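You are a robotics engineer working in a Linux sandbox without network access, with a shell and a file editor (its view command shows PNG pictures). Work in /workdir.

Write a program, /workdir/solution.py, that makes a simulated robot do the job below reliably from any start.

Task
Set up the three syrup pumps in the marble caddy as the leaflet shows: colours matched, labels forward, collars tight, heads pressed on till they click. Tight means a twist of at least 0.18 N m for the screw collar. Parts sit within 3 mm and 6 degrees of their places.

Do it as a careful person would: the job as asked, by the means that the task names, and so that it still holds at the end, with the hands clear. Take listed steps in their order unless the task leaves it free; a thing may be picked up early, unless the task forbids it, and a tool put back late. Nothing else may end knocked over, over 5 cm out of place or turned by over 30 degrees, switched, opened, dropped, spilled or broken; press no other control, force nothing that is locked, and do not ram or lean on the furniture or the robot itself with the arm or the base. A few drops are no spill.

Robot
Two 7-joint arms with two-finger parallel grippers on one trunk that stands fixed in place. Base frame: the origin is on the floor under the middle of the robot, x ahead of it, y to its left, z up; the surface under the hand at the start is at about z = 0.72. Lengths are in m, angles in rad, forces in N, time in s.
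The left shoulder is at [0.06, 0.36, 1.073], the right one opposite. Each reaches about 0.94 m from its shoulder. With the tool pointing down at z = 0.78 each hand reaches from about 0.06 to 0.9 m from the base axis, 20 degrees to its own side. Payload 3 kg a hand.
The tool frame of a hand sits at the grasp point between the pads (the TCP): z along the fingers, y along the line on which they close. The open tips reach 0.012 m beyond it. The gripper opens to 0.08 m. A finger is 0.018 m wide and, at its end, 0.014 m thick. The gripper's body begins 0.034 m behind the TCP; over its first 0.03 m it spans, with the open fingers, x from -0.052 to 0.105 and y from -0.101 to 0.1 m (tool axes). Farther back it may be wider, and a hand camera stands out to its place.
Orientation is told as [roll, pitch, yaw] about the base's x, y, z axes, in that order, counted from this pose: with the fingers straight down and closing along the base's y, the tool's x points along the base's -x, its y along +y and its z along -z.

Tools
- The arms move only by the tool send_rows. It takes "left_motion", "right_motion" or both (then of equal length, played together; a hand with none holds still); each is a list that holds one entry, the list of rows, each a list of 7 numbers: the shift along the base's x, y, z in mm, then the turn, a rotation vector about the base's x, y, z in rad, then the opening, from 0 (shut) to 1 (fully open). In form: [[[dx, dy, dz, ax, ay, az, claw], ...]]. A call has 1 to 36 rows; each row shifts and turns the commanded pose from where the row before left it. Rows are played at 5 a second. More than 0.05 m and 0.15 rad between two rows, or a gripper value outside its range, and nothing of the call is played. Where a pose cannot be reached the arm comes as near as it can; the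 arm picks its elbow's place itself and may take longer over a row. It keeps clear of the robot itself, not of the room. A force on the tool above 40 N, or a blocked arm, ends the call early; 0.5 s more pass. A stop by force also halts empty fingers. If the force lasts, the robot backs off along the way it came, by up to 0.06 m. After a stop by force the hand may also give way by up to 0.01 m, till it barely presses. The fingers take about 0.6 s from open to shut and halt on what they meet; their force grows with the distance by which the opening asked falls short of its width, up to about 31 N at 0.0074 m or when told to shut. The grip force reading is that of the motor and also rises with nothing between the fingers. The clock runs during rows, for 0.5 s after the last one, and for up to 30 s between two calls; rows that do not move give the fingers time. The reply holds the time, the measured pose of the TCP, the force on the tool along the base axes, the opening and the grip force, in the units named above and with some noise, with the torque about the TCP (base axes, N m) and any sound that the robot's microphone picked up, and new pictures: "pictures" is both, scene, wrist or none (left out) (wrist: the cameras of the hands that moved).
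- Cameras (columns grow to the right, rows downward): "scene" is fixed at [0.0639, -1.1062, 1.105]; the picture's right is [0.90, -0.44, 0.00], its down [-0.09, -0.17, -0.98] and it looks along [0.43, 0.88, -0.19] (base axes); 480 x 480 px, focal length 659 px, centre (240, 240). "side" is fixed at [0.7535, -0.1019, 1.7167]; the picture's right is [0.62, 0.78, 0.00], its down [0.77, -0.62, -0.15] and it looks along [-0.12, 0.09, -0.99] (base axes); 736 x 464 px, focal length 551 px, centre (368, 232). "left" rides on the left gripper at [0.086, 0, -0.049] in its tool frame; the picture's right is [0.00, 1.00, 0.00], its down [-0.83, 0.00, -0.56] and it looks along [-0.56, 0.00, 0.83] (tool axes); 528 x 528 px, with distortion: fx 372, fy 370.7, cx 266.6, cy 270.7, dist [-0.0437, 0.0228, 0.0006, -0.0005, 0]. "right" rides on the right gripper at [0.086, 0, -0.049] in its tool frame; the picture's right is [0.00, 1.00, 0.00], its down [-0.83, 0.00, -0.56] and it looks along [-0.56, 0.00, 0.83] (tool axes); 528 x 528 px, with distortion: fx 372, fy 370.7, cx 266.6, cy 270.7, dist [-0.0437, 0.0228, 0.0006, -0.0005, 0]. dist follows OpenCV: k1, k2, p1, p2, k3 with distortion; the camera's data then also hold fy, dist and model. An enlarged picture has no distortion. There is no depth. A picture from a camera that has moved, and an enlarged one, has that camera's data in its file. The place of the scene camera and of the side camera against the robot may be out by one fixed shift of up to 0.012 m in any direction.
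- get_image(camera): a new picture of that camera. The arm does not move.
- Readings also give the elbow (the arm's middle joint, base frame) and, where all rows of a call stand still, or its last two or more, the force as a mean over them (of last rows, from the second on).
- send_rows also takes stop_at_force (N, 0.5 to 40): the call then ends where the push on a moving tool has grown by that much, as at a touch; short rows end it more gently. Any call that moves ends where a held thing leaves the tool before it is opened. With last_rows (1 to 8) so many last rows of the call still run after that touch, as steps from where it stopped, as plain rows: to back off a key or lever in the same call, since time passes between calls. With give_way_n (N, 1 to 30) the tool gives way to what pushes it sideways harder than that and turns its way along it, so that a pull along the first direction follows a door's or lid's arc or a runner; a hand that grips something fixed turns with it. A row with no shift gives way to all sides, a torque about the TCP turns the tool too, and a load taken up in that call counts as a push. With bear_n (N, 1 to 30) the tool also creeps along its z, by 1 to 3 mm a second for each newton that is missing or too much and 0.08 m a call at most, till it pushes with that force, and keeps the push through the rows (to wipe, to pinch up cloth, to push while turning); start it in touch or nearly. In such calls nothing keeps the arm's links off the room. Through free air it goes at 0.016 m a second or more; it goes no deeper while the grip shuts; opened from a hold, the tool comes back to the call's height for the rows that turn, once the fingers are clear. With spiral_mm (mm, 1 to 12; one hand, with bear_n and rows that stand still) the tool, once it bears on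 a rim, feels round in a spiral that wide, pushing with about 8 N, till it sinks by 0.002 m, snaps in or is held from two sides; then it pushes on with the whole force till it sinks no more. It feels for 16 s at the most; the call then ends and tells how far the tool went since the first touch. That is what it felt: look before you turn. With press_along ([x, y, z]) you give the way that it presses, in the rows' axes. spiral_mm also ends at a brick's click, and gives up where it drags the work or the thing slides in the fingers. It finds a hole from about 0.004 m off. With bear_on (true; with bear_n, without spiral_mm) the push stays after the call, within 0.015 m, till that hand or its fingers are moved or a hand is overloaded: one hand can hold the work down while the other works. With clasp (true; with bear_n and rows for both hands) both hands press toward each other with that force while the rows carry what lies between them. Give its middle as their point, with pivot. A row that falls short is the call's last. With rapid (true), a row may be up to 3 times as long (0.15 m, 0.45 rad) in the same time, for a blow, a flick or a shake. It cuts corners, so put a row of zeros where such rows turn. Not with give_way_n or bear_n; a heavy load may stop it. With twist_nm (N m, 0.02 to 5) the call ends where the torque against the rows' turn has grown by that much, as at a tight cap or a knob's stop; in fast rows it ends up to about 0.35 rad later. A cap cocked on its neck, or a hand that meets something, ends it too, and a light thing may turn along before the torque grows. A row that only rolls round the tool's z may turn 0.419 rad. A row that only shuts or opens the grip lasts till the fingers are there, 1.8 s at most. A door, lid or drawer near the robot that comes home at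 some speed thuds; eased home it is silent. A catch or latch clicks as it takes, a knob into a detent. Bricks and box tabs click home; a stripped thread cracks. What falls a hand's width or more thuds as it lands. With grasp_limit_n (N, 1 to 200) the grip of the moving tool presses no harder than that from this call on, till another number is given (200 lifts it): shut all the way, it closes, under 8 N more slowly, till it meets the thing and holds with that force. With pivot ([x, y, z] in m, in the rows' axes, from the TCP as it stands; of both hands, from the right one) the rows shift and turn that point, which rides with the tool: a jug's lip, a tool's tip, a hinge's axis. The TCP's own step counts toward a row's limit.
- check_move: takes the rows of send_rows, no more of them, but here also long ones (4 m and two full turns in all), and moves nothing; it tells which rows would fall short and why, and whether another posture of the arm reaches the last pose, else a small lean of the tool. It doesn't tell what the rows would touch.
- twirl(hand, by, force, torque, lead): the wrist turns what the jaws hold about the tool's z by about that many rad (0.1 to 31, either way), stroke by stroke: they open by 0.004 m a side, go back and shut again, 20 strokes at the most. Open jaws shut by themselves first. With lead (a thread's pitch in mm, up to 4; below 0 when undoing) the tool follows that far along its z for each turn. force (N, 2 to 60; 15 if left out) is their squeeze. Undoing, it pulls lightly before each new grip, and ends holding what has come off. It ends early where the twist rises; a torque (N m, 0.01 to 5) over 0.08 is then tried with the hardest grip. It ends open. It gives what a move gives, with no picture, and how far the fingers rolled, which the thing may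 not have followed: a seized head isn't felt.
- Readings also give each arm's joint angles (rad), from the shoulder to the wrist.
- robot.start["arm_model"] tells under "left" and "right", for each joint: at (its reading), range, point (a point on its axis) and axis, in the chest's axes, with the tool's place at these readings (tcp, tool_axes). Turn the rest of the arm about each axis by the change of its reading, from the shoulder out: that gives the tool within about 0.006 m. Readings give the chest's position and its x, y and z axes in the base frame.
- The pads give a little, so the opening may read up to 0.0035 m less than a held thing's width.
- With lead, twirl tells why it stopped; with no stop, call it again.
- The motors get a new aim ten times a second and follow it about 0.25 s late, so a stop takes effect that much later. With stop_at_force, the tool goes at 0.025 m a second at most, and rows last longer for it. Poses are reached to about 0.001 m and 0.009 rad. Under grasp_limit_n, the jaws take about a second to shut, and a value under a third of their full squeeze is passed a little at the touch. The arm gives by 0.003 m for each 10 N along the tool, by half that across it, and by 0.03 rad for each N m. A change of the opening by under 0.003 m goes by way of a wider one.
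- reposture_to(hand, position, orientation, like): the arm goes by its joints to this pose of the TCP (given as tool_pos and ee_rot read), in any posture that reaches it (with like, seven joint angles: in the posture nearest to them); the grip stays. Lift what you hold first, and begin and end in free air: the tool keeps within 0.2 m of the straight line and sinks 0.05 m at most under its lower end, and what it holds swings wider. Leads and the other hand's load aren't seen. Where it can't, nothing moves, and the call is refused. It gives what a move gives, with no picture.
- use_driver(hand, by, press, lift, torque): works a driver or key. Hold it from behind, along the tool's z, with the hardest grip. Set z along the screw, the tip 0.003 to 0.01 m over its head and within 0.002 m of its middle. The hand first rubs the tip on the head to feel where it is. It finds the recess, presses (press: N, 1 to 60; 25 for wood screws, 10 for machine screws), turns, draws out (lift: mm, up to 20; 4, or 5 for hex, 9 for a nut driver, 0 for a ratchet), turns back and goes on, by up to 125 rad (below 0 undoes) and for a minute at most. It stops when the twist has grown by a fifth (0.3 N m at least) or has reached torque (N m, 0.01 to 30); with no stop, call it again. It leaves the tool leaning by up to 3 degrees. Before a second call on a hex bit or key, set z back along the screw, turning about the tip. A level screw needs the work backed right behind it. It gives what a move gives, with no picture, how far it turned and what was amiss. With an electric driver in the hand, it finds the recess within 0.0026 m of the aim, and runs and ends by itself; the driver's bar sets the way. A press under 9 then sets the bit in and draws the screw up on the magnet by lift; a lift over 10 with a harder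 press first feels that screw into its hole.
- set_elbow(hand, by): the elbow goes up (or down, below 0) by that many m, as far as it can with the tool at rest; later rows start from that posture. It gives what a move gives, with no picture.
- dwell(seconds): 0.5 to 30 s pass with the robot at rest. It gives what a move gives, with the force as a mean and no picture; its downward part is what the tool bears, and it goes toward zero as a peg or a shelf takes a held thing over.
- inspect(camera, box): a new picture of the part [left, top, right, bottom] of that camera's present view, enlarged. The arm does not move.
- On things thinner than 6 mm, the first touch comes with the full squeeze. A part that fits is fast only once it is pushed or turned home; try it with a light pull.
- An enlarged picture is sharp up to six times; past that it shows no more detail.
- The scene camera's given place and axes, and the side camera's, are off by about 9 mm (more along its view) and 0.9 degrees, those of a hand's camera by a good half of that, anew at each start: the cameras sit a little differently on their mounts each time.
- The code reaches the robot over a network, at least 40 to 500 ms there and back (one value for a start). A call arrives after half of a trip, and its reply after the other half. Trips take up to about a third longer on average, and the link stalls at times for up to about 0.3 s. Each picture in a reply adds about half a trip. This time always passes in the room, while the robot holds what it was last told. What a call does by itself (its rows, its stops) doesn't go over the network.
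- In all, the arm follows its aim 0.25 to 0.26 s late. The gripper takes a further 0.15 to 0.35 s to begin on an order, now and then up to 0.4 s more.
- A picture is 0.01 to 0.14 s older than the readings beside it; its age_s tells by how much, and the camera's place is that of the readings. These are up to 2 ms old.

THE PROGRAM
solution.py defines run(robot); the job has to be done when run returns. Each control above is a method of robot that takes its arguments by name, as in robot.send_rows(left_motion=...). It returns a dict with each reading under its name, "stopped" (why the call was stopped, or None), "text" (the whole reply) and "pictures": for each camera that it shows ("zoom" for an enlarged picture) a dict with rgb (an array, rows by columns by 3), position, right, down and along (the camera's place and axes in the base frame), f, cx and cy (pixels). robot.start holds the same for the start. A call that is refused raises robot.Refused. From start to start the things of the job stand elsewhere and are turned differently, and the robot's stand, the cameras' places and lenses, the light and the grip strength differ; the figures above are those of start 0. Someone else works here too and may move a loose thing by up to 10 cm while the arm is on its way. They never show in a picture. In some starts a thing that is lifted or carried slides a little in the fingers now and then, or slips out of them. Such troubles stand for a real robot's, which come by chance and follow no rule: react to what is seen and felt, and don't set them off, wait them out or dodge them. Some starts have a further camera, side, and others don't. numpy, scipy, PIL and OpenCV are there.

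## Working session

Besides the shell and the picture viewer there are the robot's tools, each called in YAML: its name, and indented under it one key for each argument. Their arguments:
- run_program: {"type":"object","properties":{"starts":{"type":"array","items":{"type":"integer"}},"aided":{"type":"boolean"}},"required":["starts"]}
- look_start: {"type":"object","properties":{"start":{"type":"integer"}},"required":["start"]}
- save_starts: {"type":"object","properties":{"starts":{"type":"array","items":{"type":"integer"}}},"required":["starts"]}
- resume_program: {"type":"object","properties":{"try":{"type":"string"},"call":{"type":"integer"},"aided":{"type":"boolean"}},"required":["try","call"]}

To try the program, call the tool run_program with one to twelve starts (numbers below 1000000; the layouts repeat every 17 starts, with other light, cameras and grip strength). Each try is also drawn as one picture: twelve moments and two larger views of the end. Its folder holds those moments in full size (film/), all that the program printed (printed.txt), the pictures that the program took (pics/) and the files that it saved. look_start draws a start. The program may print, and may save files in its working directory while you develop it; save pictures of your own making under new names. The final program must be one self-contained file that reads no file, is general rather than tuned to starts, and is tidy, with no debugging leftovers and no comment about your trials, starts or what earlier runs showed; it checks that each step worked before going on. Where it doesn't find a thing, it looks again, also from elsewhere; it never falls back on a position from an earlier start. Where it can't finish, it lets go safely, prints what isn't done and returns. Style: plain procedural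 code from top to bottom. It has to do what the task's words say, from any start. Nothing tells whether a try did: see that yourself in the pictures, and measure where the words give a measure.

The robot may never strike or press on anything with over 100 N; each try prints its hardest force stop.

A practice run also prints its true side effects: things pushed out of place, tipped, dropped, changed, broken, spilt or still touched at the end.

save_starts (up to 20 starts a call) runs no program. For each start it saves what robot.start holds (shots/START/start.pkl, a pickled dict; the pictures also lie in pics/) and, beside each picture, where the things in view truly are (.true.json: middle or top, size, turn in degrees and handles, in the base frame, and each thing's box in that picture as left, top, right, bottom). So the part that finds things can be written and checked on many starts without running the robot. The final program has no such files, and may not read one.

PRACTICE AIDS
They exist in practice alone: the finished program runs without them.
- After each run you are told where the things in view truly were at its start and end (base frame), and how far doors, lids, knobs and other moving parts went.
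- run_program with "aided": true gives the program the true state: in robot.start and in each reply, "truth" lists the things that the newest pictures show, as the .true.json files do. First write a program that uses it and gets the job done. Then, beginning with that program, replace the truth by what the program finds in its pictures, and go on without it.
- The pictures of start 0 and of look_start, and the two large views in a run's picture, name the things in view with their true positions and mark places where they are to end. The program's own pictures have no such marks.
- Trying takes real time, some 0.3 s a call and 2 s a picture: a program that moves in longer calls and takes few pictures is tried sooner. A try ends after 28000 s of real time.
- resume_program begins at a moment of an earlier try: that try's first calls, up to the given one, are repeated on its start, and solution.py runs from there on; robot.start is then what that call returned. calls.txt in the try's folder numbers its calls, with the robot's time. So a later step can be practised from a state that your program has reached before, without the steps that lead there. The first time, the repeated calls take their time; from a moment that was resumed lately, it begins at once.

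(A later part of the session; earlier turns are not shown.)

```bash
cd /workdir; cat src/b_vision.py
```

```text
# ---------------------------------------------------------------- Pictures, the cameras' places and depth

def edge_field(image):
    """Edge direction as (cos 2a, sin 2a), scaled by the edge's strength against its surroundings."""
    gx, gy = cv2.Scharr(image, cv2.CV_32F, 1, 0) / 32, cv2.Scharr(image, cv2.CV_32F, 0, 1) / 32
    mean = np.full((1, 3), 1 / 3, np.float32)
    xx, yy, xy = (cv2.transform(product, mean) for product in (gx * gx, gy * gy, gx * gy))
    scale = np.sqrt((xx + yy + 1e-7) * (cv2.GaussianBlur(xx + yy, (0, 0), 3) + 0.015 ** 2))
    return np.dstack([(xx - yy) / scale, 2 * xy / scale])


def project(view, points):
    local = (points - view["p"]) @ view["R"]
    depth = np.maximum(local[..., 2], 1e-3)
    x, y = np.clip(local[..., 0] / depth, -3, 3), np.clip(local[..., 1] / depth, -3, 3)
    k1, k2, p1, p2, k3 = view["D"].tolist()
    r2 = x * x + y * y
    gain = 1 + r2 * (k1 + r2 * (k2 + r2 * k3))
    (fx, _, cx), (_, fy, cy), _ = view["K"].tolist()
    return np.stack([fx * (x * gain + 2 * p1 * x * y + p2 * (r2 + 2 * x * x)) + cx,
                     fy * (y * gain + p1 * (r2 + 2 * y * y) + 2 * p2 * x * y) + cy], -1)


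def sample(image, pixels):
    return cv2.remap(image, np.asarray(pixels, np.float32), None, cv2.INTER_LINEAR)


def place_camera(view):
    fix = S["mount"][view["hand"]]
    view["R"] = view["R0"] @ Rotation.from_rotvec(fix[3:]).as_matrix()
    view["p"] = view["p0"] + view["R0"] @ fix[:3]


def mask_fingers(view, margin):
    mask = np.zeros(view["rgb"].shape[:2], np.uint8)
    mask[3:-3, 3:-3] = 1
    position, axes = view["tool"]
    sections = (0.012 + margin, 0.009, 0.015), (-0.008, 0.0105, 0.02), (-0.034, 0.0115, 0.03)
    for side in (-1, 1):
        corners = [[x * (half + margin), side * (view["width"] / 2 + y), z]
                   for z, half, thick in sections for x in (-1, 1) for y in (-margin, thick + margin)]
        outline = project(view, position + np.array(corners) @ axes.T)
        cv2.fillConvexPoly(mask, cv2.convexHull(outline.astype(np.int32)), 0)
    view["mask"] = mask


def make_view(hand, reply):
    """A hand camera's picture with its lens, its pose, its edges and a mask of what the fingers leave free."""
    picture = reply["pictures"][hand]
    fx, fy = picture["f"], picture.get("fy", picture["f"])
    axes = np.column_stack([picture["right"], picture["down"], picture["along"]])
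    point, tool_axes = np.array(reply[hand + "_tool_pos"], float), matrix(reply[hand + "_ee_rot"]) @ TOOL_DOWN
    view = {"hand": hand, "rgb": picture["rgb"], "D": np.array(picture.get("dist", np.zeros(5)), float),
            "K": np.array([[fx, 0, picture["cx"]], [0, fy, picture["cy"]], [0, 0, 1]]),
            "R0": Rotation.from_matrix(axes).as_matrix(), "p0": point + tool_axes @ CAMERA_PLACE,
            "tool": (point, tool_axes), "width": reply[hand + "_gripper_width"]}
    view["log"] = cv2.GaussianBlur(np.log(view["rgb"].astype(np.float32) + 10), (0, 0), 0.7)
    view["field"] = edge_field(view["log"])
    place_camera(view)
    mask_fingers(view, 0.001)
    return view


def look(hand):
    return make_view(hand, send(hand, STILL * 2, pictures="wrist"))


def levelled_grey(view, blur, gain):
    grey = view["log"].mean(2)
    return np.clip(128 + gain * (grey - cv2.GaussianBlur(grey, (0, 0), blur)), 0, 255).astype(np.uint8)


def ray_gaps(views, first, second, rays_first, rays_second):
    """For pairs of rays: by how many pixels they miss each other, whether they meet within range, and where."""
    axes, places = np.array([view["R"] for view in views]), np.array([view["p"] for view in views])
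    a, b = np.einsum("nij,nj->ni", axes[first], rays_first), np.einsum("nij,nj->ni", axes[second], rays_second)
    base, normal = places[second] - places[first], np.cross(a, b)
    size = (normal * normal).sum(1) + 1e-12
    along_a, along_b = (np.cross(base, b) * normal).sum(1) / size, (np.cross(base, a) * normal).sum(1) / size
    gap = (base * normal).sum(1) / np.sqrt(size) / np.hypot(along_a, along_b) * views[0]["K"][0, 0]
    in_range = (np.minimum(along_a, along_b) > 0.1) & (np.maximum(along_a, along_b) < 1.5)
    return gap, in_range, places[first] + a * along_a[:, None]


def calibrate(views):
    """Finds how the two hand cameras really sit, so that rays to the same spots meet, and the table's height."""
    features, matches = [], []
    finder = cv2.SIFT_create(1500, contrastThreshold=0.015, enable_precise_upscale=True)
    for view in views:
        mask_fingers(view, 0.012)
        keys, looks = finder.detectAndCompute(levelled_grey(view, 25, 120), view["mask"])
        small = np.array([key.size < 12 for key in keys])
        flat = cv2.undistortPoints(np.array([key.pt for key in keys])[small, None], view["K"], view["D"])[:, 0]
        rays = np.c_[flat, np.ones(len(flat))]
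        features.append((rays / np.linalg.norm(rays, axis=1)[:, None], np.sqrt(looks / looks.sum(1)[:, None])[small]))
    for i, (rays, looks) in enumerate(features):
        for j, (other_rays, other_looks) in enumerate(features[:i]):
            if np.linalg.norm(views[i]["p"] - views[j]["p"]) > 0.05:
                likeness = looks @ other_looks.T
                best, top = likeness.argmax(1), np.partition(likeness, -2, axis=1)[:, -2:]
                good = (1 - top[:, 1] < 0.64 * (1 - top[:, 0])) & (likeness.argmax(0)[best] == np.arange(len(best)))
                matches.append(np.c_[np.tile([i, j], (good.sum(), 1)), rays[good], other_rays[best[good]]])
    matches = np.vstack(matches)

    def gaps(fix, chosen):
        S["mount"] = {"right": fix[:6], "left": fix[6:]}
        for view in views:
            place_camera(view)
        return ray_gaps(views, chosen[:, 0].astype(int), chosen[:, 1].astype(int), chosen[:, 2:5], chosen[:, 5:])

    fix, usual = np.zeros(12), np.tile([0.02] * 3 + [0.04] * 3, 2)
    for gate, softness in ((15, 3), (4, 1), (1.5, 0.3)):
        gap, in_range, _ = gaps(fix, matches)
        kept = matches[in_range & (abs(gap) < gate)]
        fix = least_squares(lambda trial: np.r_[gaps(trial, kept)[0], trial / usual], fix,
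                            loss="cauchy", f_scale=softness, x_scale=0.01).x
    gap, _, points = gaps(fix, kept)
    if len(kept) < 300 or np.median(abs(gap)) > 0.5:
        raise Trouble("the hand cameras' pictures don't agree")
    heights = np.arange(S["table"] - 0.06, S["table"] + 0.06, 0.0005)
    areas = [len(np.unique(np.rint(points[abs(points[:, 2] - z) < 0.001, :2] / 0.03), axis=0)) for z in heights]
    S["table"] = heights[np.convolve(areas, [1, 2, 3, 2, 1], "same").argmax()]
    for view in views:
        mask_fingers(view, 0.001)


def depth_map(first, second):
    """Depths from two neighbouring views, for an ideal camera at the first one's place."""
    right = second["p"] - first["p"]
    base = np.linalg.norm(right)
    down = np.cross(first["R"][:, 2], right / base)
    down /= np.linalg.norm(down)
    axes = np.column_stack([right / base, down, np.cross(right / base, down)])
    slopes = np.arange(-264, 264) / 372
    rays = np.dstack([*np.meshgrid(slopes, slopes), np.ones((528, 528))]) @ axes.T
    images, masks = [], []
    for view in (first, second):
        pixels = project(view, view["p"] + rays)
        masks.append(cv2.erode(sample(view["mask"], pixels), np.ones((15, 15), np.uint8)))
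        images.append(np.pad(sample(levelled_grey(view, 12, 200), pixels), ((0, 0), (96, 0)), constant_values=128))
    matcher = cv2.StereoSGBM_create(0, 96, 5, 200, 1600, 1, 31, 12, 60, 1, cv2.STEREO_SGBM_MODE_SGBM_3WAY)
    shift = matcher.compute(*images)[:, 96:] / 16
    partner = np.dstack(np.meshgrid(np.arange(528.0), np.arange(528.0)))
    partner[..., 0] -= shift
    detail = cv2.blur(abs(cv2.Sobel(images[0][:, 96:], cv2.CV_32F, 1, 0)), (3, 3))
    good = (shift > 8) & (masks[0] > 0) & (sample(masks[1], partner) > 0) & (detail > 12)
    return first["p"], axes, rays, np.where(good, 372 * base / np.maximum(shift, 1), np.nan)


def raised_points(views, table):
    """Points above the table that several pairs of views agree on."""
    maps, found = [depth_map(*pair) for pair in zip(views[::2], views[1::2])], []
    for origin, _, rays, depth in maps:
        points = (origin + rays * depth[..., None])[::2, ::2].reshape(-1, 3)
        points = points[(points[:, 2] > table + 0.012) & (points[:, 2] < table + 0.33) & (points[:, 0] > 0.2)]
        agree, through = np.zeros(len(points)), np.zeros(len(points))
        for other_origin, axes, _, other_depth in maps:
            local = (points - other_origin) @ axes
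            pixels = np.clip(np.rint(local[:, :2] / np.maximum(local[:, 2:], 0.01) * 372 + 264), 0, 527).astype(int)
            beyond = other_depth[pixels[:, 1], pixels[:, 0]] - local[:, 2]
            agree += abs(beyond) < 0.006
            through += beyond > 0.02
        found.append(points[(agree >= 2) & (agree > through)])
    found = np.vstack(found)
    cells, counts = np.unique(np.rint(found / 0.006), axis=0, return_counts=True)
    return cells[counts >= 3] * 0.006
```

```bash
cd /workdir; cat src/c_models.py
```

```text
# ---------------------------------------------------------------- Edge models of the parts, and fitting them to views

# A model is a table of edge points in mm, about the middle of the thing's foot, with its front toward -y:
# point, direction, the normals of the two faces that meet there, and the radius if it is a rod's outline.
def circle(z, radius, seen="always"):
    angle = np.linspace(0, 2 * np.pi, int(16 + 2 * radius), endpoint=False)
    out = np.c_[np.cos(angle), np.sin(angle), 0 * angle]
    normal = out * {"always": 0, "outside": 1, "inside": -1}[seen]
    return np.c_[out * radius + UP * z, np.cross(UP, out), normal, normal, 0 * angle]


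def line(start, end, faces=((0, 0, 0), (0, 0, 0)), radius=0.0, spacing=3.5):
    start, end = np.array(start, float), np.array(end, float)
    length = np.linalg.norm(end - start)
    count = max(2, round(length / spacing))
    share = (np.arange(count)[:, None] + 0.5) / count
    shared = np.r_[(end - start) / length, faces[0], faces[1], radius]
    return np.c_[start + share * (end - start), np.tile(shared, (count, 1))]


def rod(start, end, radius, faces=((0, 0, 0), (0, 0, 0)), spacing=2):
    return np.vstack([line(start, end, faces, side * radius, spacing) for side in (-1, 1)])


def frame(x, y, z, half_x, half_y, seen="always", corner=0):
    edges = []
    for nx, ny in ((1, 0), (0, 1), (-1, 0), (0, -1)):
        middle = np.array([x + nx * half_x, y + ny * half_y, z])
        half = np.array([-ny * (half_x - corner), nx * (half_y - corner), 0])
        normal = np.array([nx, ny, 0]) * (seen == "outside")
        edges.append(line(middle - half, middle + half, (normal, normal)))
    return np.vstack(edges)


def rounded_box(half, low, high, radius):
    edges, inner = [], half - radius
    for nx, ny in ((1, 0), (0, 1), (-1, 0), (0, -1)):
        face, turned = np.array([nx, ny, 0]), np.array([-ny, nx, 0])
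        one, other = inner * (face + turned), inner * (face - turned)
        edges.append(rod(one + UP * (low + radius), one + UP * (high - radius), radius, (face, turned), 3.5))
        for z, lid in ((low + radius, -UP), (high - radius, UP)):
            edges.append(rod(one + UP * z, other + UP * z, radius, (face, lid), 3.5))
    return np.vstack(edges)


def laid_down(model, kind):
    _, axes, foot = FALLEN[kind]
    turned = np.column_stack([model[:, i:i + 3] @ axes.T for i in (0, 3, 6, 9)] + [model[:, 12]])
    turned[:, :3] += foot
    return turned


POCKETS = (-85, 0, 85)
# How a dropped part may lie: what it is, its axes, and its foot from the point under the grasp point.
FALLEN = {"lying pump": ("pump", matrix([-1.485, 0, 0]), np.array([0, -130, 2.6])),
          "lying bottle": ("bottle", matrix([-np.pi / 2, 0, 0]), np.array([0, -88, 23])),
          "edgewise bottle": ("bottle", matrix([-np.pi / 2, np.pi / 4, 0]), np.array([0, -88, 30.4])),
          "lying collar": ("collar", matrix([np.pi / 2, 0, 0]), np.array([0, -3, 17.5])),
          "left-lying head": ("head", matrix([1.49, 0, 0]) @ spin(-1.3), np.array([0, -2, 11.3])),
          "right-lying head": ("head", matrix([1.49, 0, 0]) @ spin(1.3), np.array([0, -2, 11.3])),
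          "upturned collar": ("collar", matrix([np.pi, 0, 0]), np.array([0, 0, 19])),
          "upturned head": ("head", matrix([np.pi, 0, np.pi / 2]), np.array([0, 0, 24]))}
MODELS = {
    "caddy": np.vstack([frame(0, 0, 34, 130, 42), frame(0, 0, 0, 130, 42, "outside")]
                       + [frame(x, 0, 34, 24.1, 24.1) for x in POCKETS]
                       + [frame(x, -33, 34, 24.7, 4.5) for x in POCKETS]),
    "bottle": np.vstack([circle(128, 12.4), circle(100, 12.6), rod((0, 0, 102), (0, 0, 126), 12.7),
                         frame(0, 0, 84, 20.75, 20.75, corner=3), rounded_box(23, 0, 100, 5)]),
    "ring": np.vstack([circle(9, 18.7), circle(9, 14.2), circle(0.3, 19, "outside"), circle(0.1, 14, "inside")]),
    "pump": np.vstack([circle(146, 4), circle(132, 7), circle(114, 12.25), rod((0, 0, 133), (0, 0, 146), 4),
                       rod((0, 0, 116), (0, 0, 132), 7), circle(112, 12.25, "outside")]),
    "collar": np.vstack([circle(19, 17), circle(18.9, 7.6), circle(1, 16.9, "outside"),
                         rod((0, 0, 2), (0, 0, 16), 17.5)]),
    "head": np.vstack([circle(24, 11), circle(22.3, 12.9), circle(0, 10.5, "outside"),
                       rod((0, -14, 19.4), (0, -32, 19.4), 2.9)]),
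    "upturned collar": np.vstack([circle(19, 17), circle(19, 13.5), circle(1, 16.9, "outside"),
                                  rod((0, 0, 2), (0, 0, 17), 17.5)]),
    "upturned head": np.vstack([circle(24, 10.8), circle(24, 4.6), circle(1.7, 12.9, "outside"),
                                rod((0, 0, 11), (0, 0, 23), 11), rod((-14, 0, 4.6), (-32, 0, 4.6), 2.9)]),
}
SIDE_VIEWS = {
    "bottle": np.vstack([MODELS["bottle"]] + [line((x, y, 6), (x, y, 82)) for x in (-20, 20) for y in (-20, 20)]),
    "pump": np.vstack([rod((0, 0, 2), (0, 0, 66), 2.6, spacing=3), rod((0, 0, 82), (0, 0, 108), 7.5),
                       circle(113, 12.25, "outside"), rod((0, 0, 117), (0, 0, 131), 7),
                       rod((0, 0, 134), (0, 0, 145), 4), circle(132, 6.6, "outside"), circle(146, 3.6, "outside")]),
    "collar": np.vstack([circle(0.3, 17.2, "outside"), circle(18.7, 17.2, "outside"), rod((0, 0, 1), (0, 0, 18), 17.5)]),
    "head": np.vstack([circle(23.6, 11.7, "outside"), circle(0.2, 10.8, "outside"), rod((0, 0, 1), (0, 0, 13), 11),
                       rod((0, -15, 19.4), (0, -31, 19.4), 2.9)]),
}
MODELS.update({kind: laid_down(SIDE_VIEWS[FALLEN[kind][0]], kind) for kind in FALLEN if kind not in MODELS})
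MOUTH = np.vstack([circle(128, 12.2), circle(128, 10.2), rod((0, 0, 112), (0, 0, 126), 12.7)])
NEAR_PUMP = np.vstack([circle(146, 3.4), circle(132, 6.4), circle(114, 11.65), circle(132, 4, "outside"),
                       circle(114, 7, "outside"), rod((0, 0, 133), (0, 0, 145), 4), rod((0, 0, 116), (0, 0, 131), 7)])
LIFTED_PUMP = np.vstack([circle(114, 11.8, "outside"), rod((0, 0, 116), (0, 0, 131), 7),
                         rod((0, 0, 82), (0, 0, 104), 7.5, spacing=3), circle(79.6, 7.6, "outside"),
                         rod((0, 0, 2), (0, 0, 66), 2.6, spacing=4), circle(0.6, 2.5, "outside")])
# The room that each thing takes: outlines at their heights, solid from there down to the height given.
SOLIDS = {
    "caddy": [(frame(0, 0, 34, 131, 43), 0)],
    "bottle": [(frame(0, 0, 100, 23, 23), 0), (circle(128, 12.7), 100)],
    "ring": [(circle(9, 19), 0)],
    "pump": [(circle(112, 3), 0), (circle(114, 12.3), 100), (circle(132, 7.5), 78), (circle(146, 4), 132)],
    "collar": [(circle(19, 17.5), 0)],
    "head": [(circle(24, 13), 0), (frame(0, -24, 23, 3, 15), 13)],
    "lying pump": [(frame(0, -95, 12, 3, 35), 0), (frame(0, -22, 21, 7.5, 38), 0), (frame(0, -17, 25, 12.3, 2), 0)],
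    "lying bottle": [(frame(0, -38, 46, 23, 50), 0), (frame(0, 26, 36, 12.7, 14), 0)],
    "edgewise bottle": [(frame(0, -38, 61, 30.5, 50), 0), (frame(0, 26, 43, 12.7, 14), 0)],
    "lying collar": [(frame(0, -12.5, 35, 17.5, 9.5), 0)],
    "left-lying head": [(frame(0, -14, 26, 13, 12), 0), (frame(-26, -19, 12, 13, 5), 0)],
    "right-lying head": [(frame(0, -14, 26, 13, 12), 0), (frame(26, -19, 12, 13, 5), 0)],
    "upturned collar": [(circle(19, 17.5), 0)],
    "upturned head": [(circle(24, 13), 0), (frame(-24, 0, 11, 15, 3), 0)],
}
HEIGHT = {kind: max(top[0, 2] for top, _ in SOLIDS[kind]) / 1000 for kind in SOLIDS}
UPTURNED = ("upturned collar", "upturned head")
ROUND = ("ring", "pump", "collar", "upturned collar")
LONG = ("caddy", "lying pump", "lying bottle", "edgewise bottle")


def model_of(thing, views):
    """The model that suits: only the mouth of a bottle in the caddy, and a pump with its chamfers from near by."""
    if thing["kind"] == "bottle" and thing["pocket"] is not None:
        return MOUTH
    return NEAR_PUMP if thing["kind"] == "pump" and len(views) < 4 else MODELS[thing["kind"]]


def solids(thing):
    return [thing["p"] + np.vstack([top[:, :3], top[:, :3] * [1, 1, 0] + UP * low]) @ thing["R"].T / 1000
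            for top, low in SOLIDS[thing["kind"]]]


def edge_pixels(model, position, axes, view):
    """The model's edge points that a view can show: in space, in the picture, and their normals in the picture."""
    points, along = position + model[:, :3] @ axes.T / 1000, model[:, 3:6] @ axes.T
    sight = view["p"] - points
    sight /= np.linalg.norm(sight, axis=1)[:, None]
    across = np.cross(along, sight)
    length = np.linalg.norm(across, axis=1)
    outward = across / (length[:, None] + 1e-9) * np.sign(model[:, 12:])
    points = points + outward * abs(model[:, 12:]) / 1000
    one, other = model[:, 6:9] @ axes.T, model[:, 9:12] @ axes.T
    facing = np.where(model[:, 12] == 0, np.maximum((one * sight).sum(1), (other * sight).sum(1)) > 0.15,
                      np.minimum((one * outward).sum(1), (other * outward).sum(1)) > -0.05)
    pixels = project(view, points)
    shown = (facing | ~model[:, 6:12].any(1)) & (length > 0.3) & (sample(view["mask"], pixels[None])[0] > 0)
    points, pixels = points[shown], pixels[shown]
    step = project(view, points + along[shown] * 1e-4) - pixels
    return points, pixels, np.c_[-step[:, 1], step[:, 0]] / np.linalg.norm(step, axis=1)[:, None]


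def edge_profiles(view, pixels, normals, offsets):
    """For each edge point, how strong an edge of its direction is at these offsets along its normal."""
    field = sample(view["field"], pixels[:, None] + normals[:, None] * offsets[:, None])
    x, y = normals[:, :1], normals[:, 1:]
    return field[..., 0] * (x ** 2 - y ** 2) + field[..., 1] * 2 * x * y


def match(model, position, axes, views):
    """How well the model's edges lie on edges of the views: near 0 for chance, about 1 for a clear thing."""
    total, count = 0.0, 0
    for view in views:
        _, pixels, normals = edge_pixels(model, position, axes, view)
        if len(pixels):
            total += edge_profiles(view, pixels, normals, np.array([-0.7, 0, 0.7])).max(1).sum()
            count += len(pixels)
    return total / (count + 0.1 * len(model))


def fit(model, position, axes, views, spread):
    """Shifts and turns the model onto the views' edges; spread: how far off it may be along and about x, y and z."""
    spread, moved = np.array(spread, float), np.zeros(6)
    random, offsets = np.random.default_rng(0), np.arange(-40, 40.1, 0.5)
    for stage in range(4):
        slopes, profiles = [], []
        for view in views:
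            points, pixels, normals = edge_pixels(model, position, axes, view)
            if len(points):
                pull = np.column_stack([((project(view, points + nudge) - pixels) * normals).sum(1) / 1e-5
                                        for nudge in np.eye(3) * 1e-5])
                slopes.append(np.c_[pull, np.cross(points - position, pull)] * spread)
                profiles.append(edge_profiles(view, pixels, normals, offsets))
        if not slopes:
            break
        slopes, profiles = np.vstack(slopes).astype(np.float32), np.vstack(profiles).astype(np.float32)
        starts = np.arange(len(slopes)) * len(offsets) + len(offsets) // 2
        mean, shape = np.zeros(6), np.eye(6) * 0.4 ** stage
        for _ in range(7):
            trials = mean + random.standard_normal((60 + 25 * np.count_nonzero(spread) ** 2, 6)) @ shape
            blur = np.clip(0.5 * np.median(np.linalg.norm(slopes @ shape.T, axis=1)), 0.8, 6)
            smooth = cv2.GaussianBlur(profiles, (0, 1), blur).ravel()
            shifts = np.clip(np.rint(2 * (trials.astype(np.float32) @ slopes.T)), -80, 80).astype(np.int32)
            scores = smooth[starts + shifts].mean(1) - 0.004 * ((trials + moved) ** 2 * (spread > 0)).sum(1)
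            best = trials[np.argsort(scores)[-len(trials) // 10:]]
            shape = np.linalg.cholesky(0.8 * np.cov(best.T) + 0.2 * shape.T @ shape).T
            mean = best.mean(0)
        moved += mean
        position, axes = position + (mean * spread)[:3], Rotation.from_rotvec((mean * spread)[3:]).as_matrix() @ axes
    return position, axes, match(model, position, axes, views)


def plane_field(views, z, xs, ys):
    """The edges that all views agree on at one height, as seen from above."""
    grid = np.stack(np.meshgrid(xs[::4], ys[::4]) + (np.full((len(ys) // 4, len(xs) // 4), z),), -1)
    grid[..., :2] += 1.5 * (xs[1] - xs[0])
    total, count = 0, 0
    for view in views:
        pixels = cv2.resize(project(view, grid).astype(np.float32), (len(xs), len(ys)))
        shown = cv2.erode(sample(view["mask"], pixels), np.ones((5, 5), np.uint8))
        total = total + edge_field(sample(view["log"], pixels)) * shown[..., None]
        count = count + shown.astype(np.float32)
    return total / (count[..., None] + 0.1 * len(views))


def candidates(kind, views, z, box, number):
    """The likeliest places and turns of an upright thing with its foot at height z within the box."""
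    model, (step, turn_step) = MODELS[kind], (0.002, 2) if kind in LONG else (0.001, 6 if kind == "bottle" else 8)
    on_top = ~model[:, 6:12].any(1) | (model[:, [8, 11]].min(1) > 0.8)
    level = model[(abs(model[:, 5]) < (0.1 if kind in LONG else 0.5)) & on_top]
    level[:, 2] = np.where(level[:, 5] == 0, level[:, 2], 3 * np.rint(level[:, 2] / 3))
    level[:, :3] += np.cross(level[:, 3:6], UP) * level[:, 12:]
    half = int(np.linalg.norm(level[:, :2], axis=1).max() / 1000 / step) + 3
    xs, ys = (low + step * (np.arange(int((high - low) / step + 2 * half) // 4 * 4) - half)
              for low, high in (box[:2], box[2:]))
    size = (fft.next_fast_len(len(ys)), fft.next_fast_len(len(xs)))
    spectra = {height: fft.fft2(cv2.GaussianBlur(plane_field(views, z + height / 1000, xs, ys), (0, 0), 0.9)
                                .view(np.complex64)[..., 0], size) for height in set(level[:, 2])}
    yaws = np.radians(np.arange(0, 1 if kind in ROUND else 90 if kind == "bottle" else 360, turn_step))
    best, best_yaw = np.full((len(ys), len(xs)), -9.0), np.zeros((len(ys), len(xs)))
    for yaw in yaws:
        product = 0
        for height, spectrum in spectra.items():
            edges, kernel = level[level[:, 2] == height], np.zeros(size, np.complex64)
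            columns, rows = np.rint((edges[:, :3] @ spin(yaw).T)[:, :2] / 1000 / step).astype(int).T
            directions = np.arctan2(edges[:, 4], edges[:, 3]) + yaw
            np.add.at(kernel, (-rows, -columns), -np.exp(-2j * directions) / len(level))
            product = product + spectrum * fft.fft2(kernel)
        score = fft.ifft2(product).real[:len(ys), :len(xs)]
        best_yaw[score > best] = yaw
        best = np.maximum(best, score)
    best, found = np.ascontiguousarray(best[half:-half, half:-half]), []
    for _ in range(number):
        row, column = np.unravel_index(best.argmax(), best.shape)
        found.append((np.array([xs[column + half], ys[row + half], z]), spin(best_yaw[row + half, column + half])))
        cv2.circle(best, (int(column), int(row)), 12, -9, -1)
    return found


def tints(points, normal, position, axes, views):
    """The log colour of a patch of the thing in each view, or nan where the view doesn't show it."""
    points, result = position + np.asarray(points) @ axes.T / 1000, np.full((len(views), 3), np.nan)
    for row, view in zip(result, views):
        pixels, sight = project(view, points)[None], view["p"] - points.mean(0)
        if sample(view["mask"], pixels).all() and sight @ axes @ normal > 0.25 * np.linalg.norm(sight):
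            row[:] = np.median(sample(view["log"], pixels)[0], 0)
    return result


def patch(xs, ys, zs):
    return np.stack(np.meshgrid(xs, ys, zs), -1).reshape(-1, 3)


def masked(view, things):
    """The view without the parts of it that these things cover."""
    mask = view["mask"].copy()
    for thing in things:
        for points in solids(thing):
            if ((points - view["p"]) @ view["R"][:, 2]).min() > 0.01:
                cv2.fillConvexPoly(mask, cv2.convexHull(project(view, points).astype(np.int32)), 0)
    return dict(view, mask=mask)
```

```bash
cd /workdir; cat src/d_plan.py
```

```text
# ---------------------------------------------------------------- Choosing hands, grips and ways

STEPS = ("bottle", "ring", "pump", "collar", "head")
FLAVOURS = ("chocolate", "caramel", "vanilla")
# The width and height of each grip, and the ledge that the fingertips stay above.
# For tight spots there are "rim", a ring taken off its middle, and "spout", a head taken lengthwise.
# "body" is the hold on a fallen bottle once it is upright again.
GRIPS = {"bottle": (0.025, 0.118, 0.100), "ring": (0.038, 0.0, 0.0), "pump": (0.014, 0.129, 0.114),
         "collar": (0.035, 0.018, 0.0), "head": (0.026, 0.021, 0.0),
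         "rim": (0.038, 0.0, 0.0), "spout": (0.051, 0.021, 0.0), "body": (0.061, 0.088, 0.0),
         "lying pump": (0.014, 0.014, 0.0), "lying bottle": (0.046, 0.027, 0.0), "edgewise bottle": (0.061, 0.036, 0.0),
         "upturned collar": (0.035, 0.018, 0.0), "upturned head": (0.022, 0.0, 0.011)}
# The heights of a part's foot over the table: where it enters its place, where the fit gets narrow, at rest, when done.
ENTRY = {"bottle": 0.034, "ring": 0.138, "pump": 0.138, "collar": 0.172, "head": 0.172}
NARROW = dict(ENTRY, pump=0.058, collar=0.141)
REST = {"bottle": 0.010, "ring": 0.110, "pump": 0.026, "collar": 0.1303, "head": 0.163}
DONE = dict(REST, collar=0.1238, head=0.158)
SUPPORT = {"ring": "bottle", "pump": "bottle", "collar": "pump", "head": "collar"}
AWKWARD, CRAMPED = 2.5, 40
FACING = ("bottle", "head", *FALLEN)
FASTENED = ("collar", "head")
JAW_ROOM = 0.016
SLIDE = 0.024
MAP_CORNER, MAP_CELL, MAP_SHAPE = (0.0, -0.9), 0.002, (700, 900)
# Clearances between the arm and the things, each with the cost of coming nearer than that.
MARGINS = ((-0.002, np.inf), (0.0015, CRAMPED), (0.005, 4.0), (0.010, 1.5), (0.018, 0.5))
YAWS = np.radians(np.arange(0, 360, 5))
PITCHES = np.arange(-6, 7) / 10


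def box_points(xs, ys, zs):
    """Points on the sides of a box in the tool's frame and on its end toward the fingertips."""
    points = patch(*(np.linspace(low, high, math.ceil((high - low) / step) + 1)
                     for (low, high), step in zip((xs, ys, zs), (0.0065, 0.0065, 0.02))))
    return points[np.isin(points[:, 0], xs) | np.isin(points[:, 1], ys) | (points[:, 2] == zs[1])]


HAND_BODY = np.vstack([box_points((-0.023, 0.023), (-0.102, 0.102), (-0.054, -0.034)),
                       box_points((-0.032, 0.032), (-0.102, 0.102), (-0.1, -0.054)),
                       box_points((-0.053, -0.03), (-0.02, 0.02), (-0.09, -0.041)),
                       box_points((0.03, 0.07), (-0.008, 0.008), (-0.1, -0.066)),
                       box_points((0.07, 0.111), (-0.016, 0.016), (-0.08, -0.038))]
                      + [circle(z, 45)[::3, :3] / 1000 for z in (-100, -125, -150)])
FINGER = np.vstack([box_points((-0.0095, 0.0095), (0, 0.015), (-0.008, 0.012)),
                    box_points((-0.011, 0.011), (0, 0.026), (-0.034, -0.012))])
# The wrist and the forearm as balls: the share of the way to the elbow, the shift to the side and the radius.
ARM_BALLS = ((0, -0.01, 0.054), (0, 0.035, 0.054), (0, 0.08, 0.054),
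             (0.12, 0.09, 0.042), (0.25, 0.085, 0.04), (0.4, 0.06, 0.045), (0.55, 0.01, 0.06))
BOWL = np.vstack([circle(-50 * math.cos(angle), 50 * math.sin(angle))[::4, :3]
                  for angle in np.arange(0.1, 1.6, 0.24)]) / 50


def cells(points):
    return tuple(np.clip((points[..., i] - MAP_CORNER[i]) / MAP_CELL + 0.5, 0, MAP_SHAPE[i] - 1).astype(np.int32)
                 for i in (0, 1))


def height_map(things, clutter=True):
    """The height of the things, and of whatever else stands about, over each cell of the table."""
    top = np.zeros(MAP_SHAPE, np.float32)
    if clutter:
        np.maximum.at(top, cells(S["clutter"]), S["clutter"][:, 2])
        top = cv2.dilate(top, np.ones((3, 3), np.uint8))
    for thing in things:
        for points in solids(thing):
            outline = cv2.convexHull(np.column_stack(cells(points)[::-1]))
            top = np.maximum(top, cv2.fillConvexPoly(np.zeros_like(top), outline, float(points[:, 2].max())))
    return top


def widened(top, by):
    return cv2.dilate(top, cv2.getStructuringElement(cv2.MORPH_ELLIPSE, (2 * round(by / MAP_CELL) + 1,) * 2))


def obstacles(things):
    """A height map for each of the clearances."""
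    top = height_map(things)
    return [widened(top, margin + 0.002) + margin for margin, _ in MARGINS]


def others(*left_out):
    """All things but these and the one that is held."""
    return [thing for thing in S["things"] if not any(thing is other for other in left_out + (S["held"],))]


def wrist_centres(hand, positions, axes):
    """For each pose, the middles of the last joint and of the wrist."""
    end = positions - WRIST_LENGTH * axes[:, :, 2]
    out = end - shoulder(hand)
    out -= axes[:, :, 2] * (out * axes[:, :, 2]).sum(1)[:, None]
    return end, end - 0.088 * out / np.linalg.norm(out, axis=1)[:, None]


def carried(points, positions, axes):
    return np.float32(positions)[:, None] + np.float32(points) @ np.float32(axes).transpose(0, 2, 1)


def arm_points(hand, positions, axes, opening):
    """Points on the fingers, and on the hand, the wrist and the forearm, for each pose."""
    end, wrist = wrist_centres(hand, positions, axes)
    length = np.linalg.norm(wrist - shoulder(hand), axis=1)[:, None]
    span = (wrist - shoulder(hand)) / length
    toward = np.minimum((UPPER_ARM ** 2 - FOREARM ** 2 + length ** 2) / (2 * length), UPPER_ARM)
    upward = UP - span * span[:, 2:]
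    upward /= np.linalg.norm(upward, axis=1)[:, None]
    elbow = shoulder(hand) + span * toward + upward * np.sqrt(UPPER_ARM ** 2 - toward ** 2)
    inward = -SIDE[hand] * np.cross(end - wrist, axes[:, :, 2]) / 0.088
    balls = [(end, 0.048), ((end + wrist) / 2, 0.05)]
    balls += [(wrist + share * (elbow - wrist) + shift * inward, radius) for share, shift, radius in ARM_BALLS]
    fingers = np.vstack([(FINGER + [0, opening / 2, 0]) * [1, side, 1] for side in (-1, 1)])
    body = [carried(HAND_BODY, positions, axes)]
    body += [np.float32(middle)[:, None] + np.float32(radius * BOWL) for middle, radius in balls]
    return carried(fingers, positions, axes), np.concatenate(body, axis=1)


def reach_costs(hand, positions, axes, yaws, up_to):
    """How awkward each pose is for the arm's reach and the wrist's range, also when raised to a height."""
    end, wrist = wrist_centres(hand, positions, axes)
    raised = wrist_centres(hand, np.c_[positions[:, :2], np.maximum(positions[:, 2], up_to)], axes)[1]
    stretch = np.maximum(*(np.linalg.norm(point - shoulder(hand), axis=1) for point in (wrist, raised)))
    twist = abs(wrap(yaws - bearing(hand, end) + SIDE[hand] * np.pi / 4))
    costs = (np.maximum(stretch - 0.66, 0) / 0.035) ** 2 + (np.maximum(twist - 2, 0) / 0.6) ** 2 + 0.03 * twist
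    crossed = -SIDE[hand] * end[:, 1]
    costs += (np.maximum(crossed - 0.1, 0) / 0.08) ** 2
    return np.where((stretch > 0.706) | (stretch < 0.28) | (twist > 2.65) | (crossed > 0.25), np.inf, costs)


def pose_costs(hand, positions, pitches, yaws, opening, maps, up_to=0.0):
    """How awkward each pose is for the arm and by its nearness to things; infinite where it can't be."""
    axes = Rotation.from_euler("xyz", np.c_[0 * yaws, pitches, yaws]).as_matrix() @ TOOL_DOWN
    costs = reach_costs(hand, positions, axes, yaws, up_to)
    live = np.isfinite(costs)
    fingers, body = arm_points(hand, positions[live], axes[live], opening)
    points = np.concatenate([fingers, body], axis=1)
    rows, columns = cells(points)
    poses, spots = np.nonzero(points[..., 2] < maps[-1][rows, columns])
    nearness = np.zeros(len(points))
    for top, (_, penalty) in zip(maps[::-1], MARGINS[::-1]):
        nearness[poses[points[poses, spots, 2] < top[rows[poses, spots], columns[poses, spots]]]] = penalty
    nearness[body[..., 2].min(1, initial=9) < S["table"] + 0.008] = np.inf
    costs[live] += nearness
    return costs


def grip_height(grip, pitch):
    _, height, ledge = GRIPS[grip]
    return np.maximum(height, ledge + 0.012 * np.cos(pitch) + 0.009 * abs(np.sin(pitch)) + 0.0015)


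def grip_spot(thing, grip, pitch, yaw):
    """The point under the grasp point; a head is taken off its middle where the pads' edges would meet its spout."""
    spout, ahead = -thing["R"][:, 1], np.stack([np.cos(yaw), np.sin(yaw), 0 * yaw], -1)
    if grip == "head":
        slant = (ahead @ spout)[..., None]
        return thing["p"] - ahead * np.sign(slant) * np.interp(abs(slant), (0.5, 0.78), (0.0055, 0))
    if grip == "rim":
        return thing["p"] + ahead * np.sign(pitch)[..., None] * 0.005
    return thing["p"] + spout * (0.0125 if grip == "spout" else 0)


def grips(thing):
    return {"ring": ("ring", "rim"), "head": ("head", "spout")}.get(thing["kind"], (thing["kind"],))


def name(thing):
    pocket = thing["pocket"]
    colour = thing["colour"] if pocket is None else S["colours"][pocket]
    return "a loose " + thing["kind"] if colour is None else "the %s %s" % (FLAVOURS[colour], thing["kind"])


def loose(*kinds):
    return [thing for thing in S["things"] if thing["kind"] in kinds and thing["pocket"] is None]


def fallen(kind):
    return loose(*(lying for lying in FALLEN if FALLEN[lying][0] == kind))


def placed(kind, pocket):
    return next((thing for thing in S["things"] if thing["kind"] == kind and thing["pocket"] == pocket), None)


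def empty_pockets(kind):
    return [pocket for pocket in range(3) if not placed(kind, pocket)]


def outside(pocket):
    return [thing for thing in others() if thing["pocket"] != pocket]


def support(kind, pocket):
    return placed(SUPPORT[kind], pocket) if kind in SUPPORT else S["caddy"]


def pocket_middle(pocket):
    return S["caddy"]["p"] + S["caddy"]["R"][:, 0] * POCKETS[pocket] / 1000


def over(kind, pocket, height):
    """The point on the axis of a part's place at a height over the table."""
    below = support(kind, pocket)
    middle = pocket_middle(pocket) if below is None or below is S["caddy"] else below["p"]
    return np.r_[middle[:2], S["table"] + height]


def finished_stacks(kinds):
    """The parts of these kinds as they will stand in the caddy."""
    return [{"kind": kind, "p": over(kind, pocket, DONE[kind]), "R": S["caddy"]["R"], "pocket": pocket}
            for kind in kinds for pocket in range(3)]


def site_costs(grip, foot, things, turn=0.0, lean=0.0):
    """The costs of holding a part at a place, by hand, pitch (with the lean added) and yaw (with the turn added)."""
    pitches, yaws = (grid.ravel() for grid in np.meshgrid(PITCHES + lean, YAWS + turn, indexing="ij"))
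    positions = np.resize(foot, (len(yaws), 3)) + UP * grip_height(grip, pitches)[:, None]
    maps = obstacles(things)
    costs = [pose_costs(hand, positions, pitches, yaws, GRIPS[grip][0] + JAW_ROOM, maps, S["table"] + 0.3)
             + (pitches / 0.45) ** 2 for hand in HANDS]
    return np.reshape(costs, (2, len(PITCHES), len(YAWS)))


def grip_costs(thing, grip):
    """Prefers plain grips; keeps the fingers off a head's spout or square on its tip, and square on a fallen part."""
    if grip in FALLEN:
        return np.where((np.sin(YAWS - heading(thing["R"])) > 0.999) & (PITCHES[:, None] > -0.15), 0, np.inf)
    along = abs(np.cos(YAWS - heading(thing["R"])))
    return {"head": np.where(along > 0.84, np.inf, 4 * np.maximum(along - 0.5, 0)),
            "spout": np.where(along < 0.97, np.inf, 2), "rim": 4}.get(grip, 0)


def pick_costs(thing, grip, things):
    spots = grip_spot(thing, grip, *np.meshgrid(PITCHES, YAWS, indexing="ij"))
    return site_costs(grip, spots, [other for other in things if other is not thing]) + grip_costs(thing, grip)


def easiest_pick(thing, things):
    cost = np.inf
    for grip in grips(thing):
        if cost > 1:
            cost = min(cost, pick_costs(thing, grip, things).min())
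    return cost


def seat_costs(thing, pocket):
    """The costs of fitting a part, by hand, pitch and the yaw at which it is taken, and the turn on the way."""
    kind = thing["kind"]
    turn = heading(S["caddy"]["R"]) - heading(thing["R"]) if kind in FACING else 0.0
    around = [other for other in outside(pocket) if other is not thing]
    foot = over(kind, pocket, REST[kind] if kind == "collar" else DONE[kind])
    return site_costs(kind, foot, around, turn) + (PITCHES[:, None] / 0.3) ** 2


def direct_plan(thing, pocket, picks, seats):
    """The best way to take a part and fit it in one go."""
    facing = thing["kind"] in FACING
    total = picks + (seats if facing else seats.min(2, keepdims=True))
    total[HANDS.index(S["hand"] or "right")] -= 0.4
    h, i, j = np.unravel_index(total.argmin(), total.shape)
    return {"cost": total[h, i, j], "hand": HANDS[h], "pitch": PITCHES[i], "grip": thing["kind"], "pick_yaw": YAWS[j],
            "place_yaw": None if facing else YAWS[seats[h, i].argmin()], "pocket": pocket}


def free_spots(thing, kind):
    """A few open spots for a thing as this kind, among the things of the job and in good reach; each with its cost."""
    top = height_map(others(thing) + finished_stacks(STEPS))
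    low, tall = (cv2.distanceTransform((top < S["table"] + height).astype(np.uint8), cv2.DIST_L2, 5) * MAP_CELL
                 for height in (0.004, 0.045))
    (x_low, y_low), (x_high, y_high) = S["extent"]
    spots = patch(np.arange(min(x_low, 0.41), x_high, 0.01), np.arange(y_low + 0.03, y_high - 0.03, 0.01), [S["table"]])
    far = np.maximum(*(np.linalg.norm((spots - shoulder(hand))[:, :2], axis=1) for hand in HANDS))
    costs = (50 * np.maximum(0.075 - low[cells(spots)], 0) + 15 * np.maximum(0.15 - tall[cells(spots)], 0)
             + 15 * np.maximum(far - 0.7, 0) + 0.5 * np.linalg.norm(spots - thing["p"], axis=1))
    if kind == "bottle":
        costs += 12 * np.maximum(0.13 - low[cells(spots)], 0) + 4 * (spots[:, 0] - spots[0, 0])
    radius = np.linalg.norm((np.vstack(solids(thing)) - thing["p"])[:, :2], axis=1).max()
    costs[low[cells(spots)] < (radius if kind in FALLEN else 0.045)] = np.inf
    chosen = []
    for _ in range(3):
        chosen.append((spots[costs.argmin()], costs.min()))
        costs[np.linalg.norm(spots - chosen[-1][0], axis=1) < 0.09] = np.inf
    return chosen


def aside_plan(thing, seats):
    """The best way to set a part down on a free spot, turned so that it can go on to its place from there."""
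    kind, plans = thing["kind"], []
    picks = {grip: pick_costs(thing, grip, others()) for grip in grips(thing)}
    for spot, spot_cost in free_spots(thing, kind):
        there = {grip: site_costs(grip, spot, others(thing)) for grip in picks}
        for grip, steps in itertools.product(picks, range(0, len(YAWS), 2)):
            first = picks[grip] + np.roll(there[grip], -steps, axis=2)
            second = (np.roll(there[kind], -steps, axis=2) + grip_costs(thing, kind) + seats if kind in FACING
                      else there[kind].min(2) + seats.min(2))
            h, i, j = np.unravel_index(first.argmin(), first.shape)
            cost = first.min() + min(second.min(), 20) + spot_cost + 0.05 * abs(wrap(YAWS[steps]))
            plans.append({"cost": cost, "hand": HANDS[h], "pitch": PITCHES[i], "grip": grip,
                          "pick_yaw": YAWS[j], "place_yaw": YAWS[j] + YAWS[steps], "spot": spot})
    return min(plans, key=lambda plan: plan["cost"])


def blocker(thing):
    """The loose thing that is most in the way of taking this one, if any is."""
    near = [other for other in loose("bottle", "ring", "collar", "head") if other is not thing and other["moves"] < 2
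            and np.linalg.norm(other["p"] - thing["p"]) < (0.3 if other["kind"] == "bottle" else 0.07)
            and easiest_pick(other, others()) < np.inf]
    if easiest_pick(thing, others(*near)) + 0.5 >= easiest_pick(thing, others()):
        return None
    return min(near, key=lambda other: min(easiest_pick(thing, others(other)), 50)
               + np.linalg.norm(other["p"] - thing["p"]))


def next_to_clear():
    """A loose thing that has to be set aside now, because the growing stacks would put a part out of reach."""
    fixed = [thing for thing in S["things"] if thing["pocket"] is not None] + loose("caddy", "pump")
    for thing in loose("ring", "collar", "head"):
        step = STEPS.index(thing["kind"])
        later = easiest_pick(thing, loose("caddy", *STEPS[step:]) + finished_stacks(STEPS[:step + 1]))
        if later > AWKWARD and thing["moves"] < 2:
            fair = max(AWKWARD, easiest_pick(thing, fixed) + 1)
            if later > fair:
                now = easiest_pick(thing, others())
                chosen = (blocker(thing) if now > fair else None) or (thing if now < later else None)
                if chosen:
                    return chosen
    return None


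def fallen_plan(thing):
    """The best way to take a fallen part with the hand leaning one way and to set it upright leaning the other:
    a pump in its place, a bottle on a free spot. With no room to lean, the part first goes aside as it lies."""
    kind, axes, _ = FALLEN[thing["kind"]]
    if kind == "pump":
        goals = [({"pocket": pocket}, over(kind, pocket, DONE[kind]), 0) for pocket in empty_pockets(kind)]
    else:
        goals = [({"spot": spot}, spot, cost) for spot, cost in free_spots(thing, kind)]
    grip, least_pitch = ("pump", 0.15) if kind == "pump" else ("body", 0.45)
    lean = -math.acos(axes[2, 2])
    seats = np.array([site_costs(grip, foot, others(thing), lean=lean) + cost for _, foot, cost in goals])
    seats[:, :, PITCHES < least_pitch] = np.inf
    total = seats + pick_costs(thing, thing["kind"], others()).min(2, keepdims=True)
    g, h, i, j = np.unravel_index(total.argmin(), total.shape)
    plan = {"cost": total.min(), "hand": HANDS[h], "pitch": PITCHES[i], "grip": thing["kind"], "upright": True,
            "pick_yaw": heading(thing["R"]) + np.pi / 2, "place_yaw": YAWS[j], **goals[g][0]}
    aside = aside_plan(thing, seats.min((0, 3))[..., None])
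    return thing, aside if thing["moves"] < 2 and aside["cost"] + 5 < plan["cost"] else plan


def standing_plan(kind):
    """The part of this kind that goes next, and how: first to the place that is hardest to get at."""
    parts, pockets = loose(kind), empty_pockets(kind)
    picks = [pick_costs(part, kind, others()) for part in parts]
    seats = {(i, pocket): seat_costs(part, pocket) for i, part in enumerate(parts) for pocket in pockets
             if part["colour"] in (None, S["colours"][pocket])}
    plans = {(i, pocket): direct_plan(parts[i], pocket, picks[i], costs) for (i, pocket), costs in seats.items()}
    pairings = [list(enumerate(order)) for order in itertools.permutations(pockets)
                if all(pair in plans for pair in enumerate(order))]
    pairs = min(pairings, key=lambda pairing: sum(min(plans[pair]["cost"], 20) for pair in pairing))
    i, pocket = max(pairs, key=lambda pair: min(seats[pair].min(), 20) - min(picks[pair[0]].min(), 30))
    part, plan = parts[i], plans[i, pocket]
    if plan["cost"] > AWKWARD and kind != "pump" and part["moves"] < 3:
        aside = aside_plan(part, seats[i, pocket])
        plan = aside if aside["cost"] + 1 < plan["cost"] else plan
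    return part, plan


def next_transfer(kind):
    """The next part to move for this step, and how; where there is no room, what is in the way goes aside."""
    part, plan = fallen_plan(fallen(kind)[0]) if fallen(kind) else standing_plan(kind)
    in_the_way = plan["cost"] > CRAMPED - 1 and blocker(part)
    return (in_the_way, aside_plan(in_the_way, seat_costs(in_the_way, 1))) if in_the_way else (part, plan)


def best_stroke(collar):
    """The hand, its pitch and the widest span of yaws through which it can screw this collar."""
    costs = site_costs("collar", over("collar", collar["pocket"], DONE["collar"]), outside(collar["pocket"]))
    options = []
    for (h, hand), (i, pitch), limit in itertools.product(enumerate(HANDS), enumerate(PITCHES), (AWKWARD, 7)):
        yaws = unwind(hand, collar["p"], YAWS)
        for free, group in itertools.groupby(np.argsort(yaws), lambda j: costs[h, i, j] < limit):
            span = yaws[list(group)]
            if free and len(span) > 3:
                middle, half = span.mean(), min(np.ptp(span) / 2 - 0.03, 1.15)
                merit = 2 * half - 3 * abs(pitch) - limit / 4 + 0.6 * (hand == S["hand"])
                options.append((merit, hand, pitch, middle + half, middle - half))
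    if not options:
        raise Trouble("there is no room to turn " + name(collar))
    return max(options)[1:]


def clear_height(hand, position, angles):
    """The lowest height at which the hand and its load can go over to a pose."""
    start, start_angles = tool(hand)
    load = np.vstack(solids(S["held"])) - UP * SLIDE / 2 - start if S["held"] else np.zeros((1, 3))
    load, opening = load @ matrix(start_angles) @ TOOL_DOWN, 0.08 * max(S["claw"][hand], 0.5)
    top = np.maximum(widened(height_map(others()), 0.02), S["table"] + 0.017) + 0.018
    z = max(position[2], S["table"] + HEIGHT["bottle"] + 0.027)
    for _ in range(3):
        points, turns = route(np.r_[start[:2], z], start_angles, np.r_[position[:2], z], angles)
        axes = turns.as_matrix() @ TOOL_DOWN
        swept = np.concatenate([*arm_points(hand, points, axes, opening), carried(load, points, axes)], axis=1)
        z += max((top[cells(swept)] - swept[..., 2]).max(), 0)
    return max(min(z, S["table"] + 0.45), position[2])


def wound_up(hand, limit):
    """Tells whether the upper arm or the forearm has rolled away from the posture with the elbow on top."""
    joints = S["reply"][hand + "_joint angles"]
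    return max(abs(joints[2]), abs(joints[4]) / 2) > limit


def straighten(hand, position, angles):
    """Brings the elbow back on top, high up on the way to a pose."""
    high, away = S["table"] + 0.38, float(bearing(hand, position))
    rise(hand, max(high - tool(hand)[0][2], 0), rest=0)
    x, y, _ = (shoulder(hand) + 0.56 * spin(away)[:, 0]).tolist()
    try:
        call("reposture_to", hand=hand, position=[x, y, float(high)],
             orientation=[0, float(angles[1]) / 2, float(wrap(angles[2]))],
             like=[-SIDE[hand] * away, 0.2, 0, 1.8, 0, 1.2, SIDE[hand] * (float(angles[2]) - away)])
    except S["robot"].Refused as refusal:
        print(refusal)
    note("  straighten", S["reply"][hand + "_joint angles"], S["reply"]["stopped"])


def go_over(hand, position, angles):
    """Goes up and over to above a pose; tells whether the hand got there."""
    z = clear_height(hand, position, angles)
    if z > tool(hand)[0][2] + 0.002:
        rise(hand, z - tool(hand)[0][2], rest=0)
    move(hand, np.r_[position[:2], z], angles, rest=1)
    now, now_angles = tool(hand)
    return np.linalg.norm((now - position)[:2]) < 0.01 and abs(now_angles - angles).max() < 0.06


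def fly(hand, position, angles):
    """Goes over to above a pose, setting the arm's posture right where needed; tells whether the hand got there."""
    if not S["held"] and wound_up(hand, 0.7):
        straighten(hand, position, angles)
    if go_over(hand, position, angles) and (S["held"] or not wound_up(hand, 1.2)):
        return True
    note("  over", tool(hand), S["reply"][hand + "_joint angles"])
    straighten(hand, position, angles)
    return go_over(hand, position, angles)


def travel(hand, position, angles, **options):
    """Goes up, over and, feeling its way, down to a pose; the other hand makes way first."""
    if S["hand"] not in (hand, None):
        park()
    S["hand"] = hand
    position, angles = np.array(position, float), np.array(angles, float)
    reply = fly(hand, position, angles) and move(hand, position, angles, stop_at_force=5, **options)
    note("  travel", hand, position, angles, "miss", (tool(hand)[0] - position) * 1000, tool(hand)[1] - angles, S["reply"][hand + "_joint angles"])
    if not reply or np.linalg.norm(tool(hand)[0] - position) > 0.01:
        raise Trouble("the %s hand can't reach its place" % hand)
    return reply


def park():
    """Takes the hand at work out of the way, to its own side."""
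    hand, (x, y, z) = S["hand"], PARK
    if hand:
        position = np.array([x, y * SIDE[hand], z])
        if not go_over(hand, position, np.zeros(3)):
            fly(hand, position, np.zeros(3))
        if tool(hand)[0][1] * SIDE[hand] < y - 0.1:
            raise Trouble("the %s hand can't make way" % hand)
        S["hand"] = None
```

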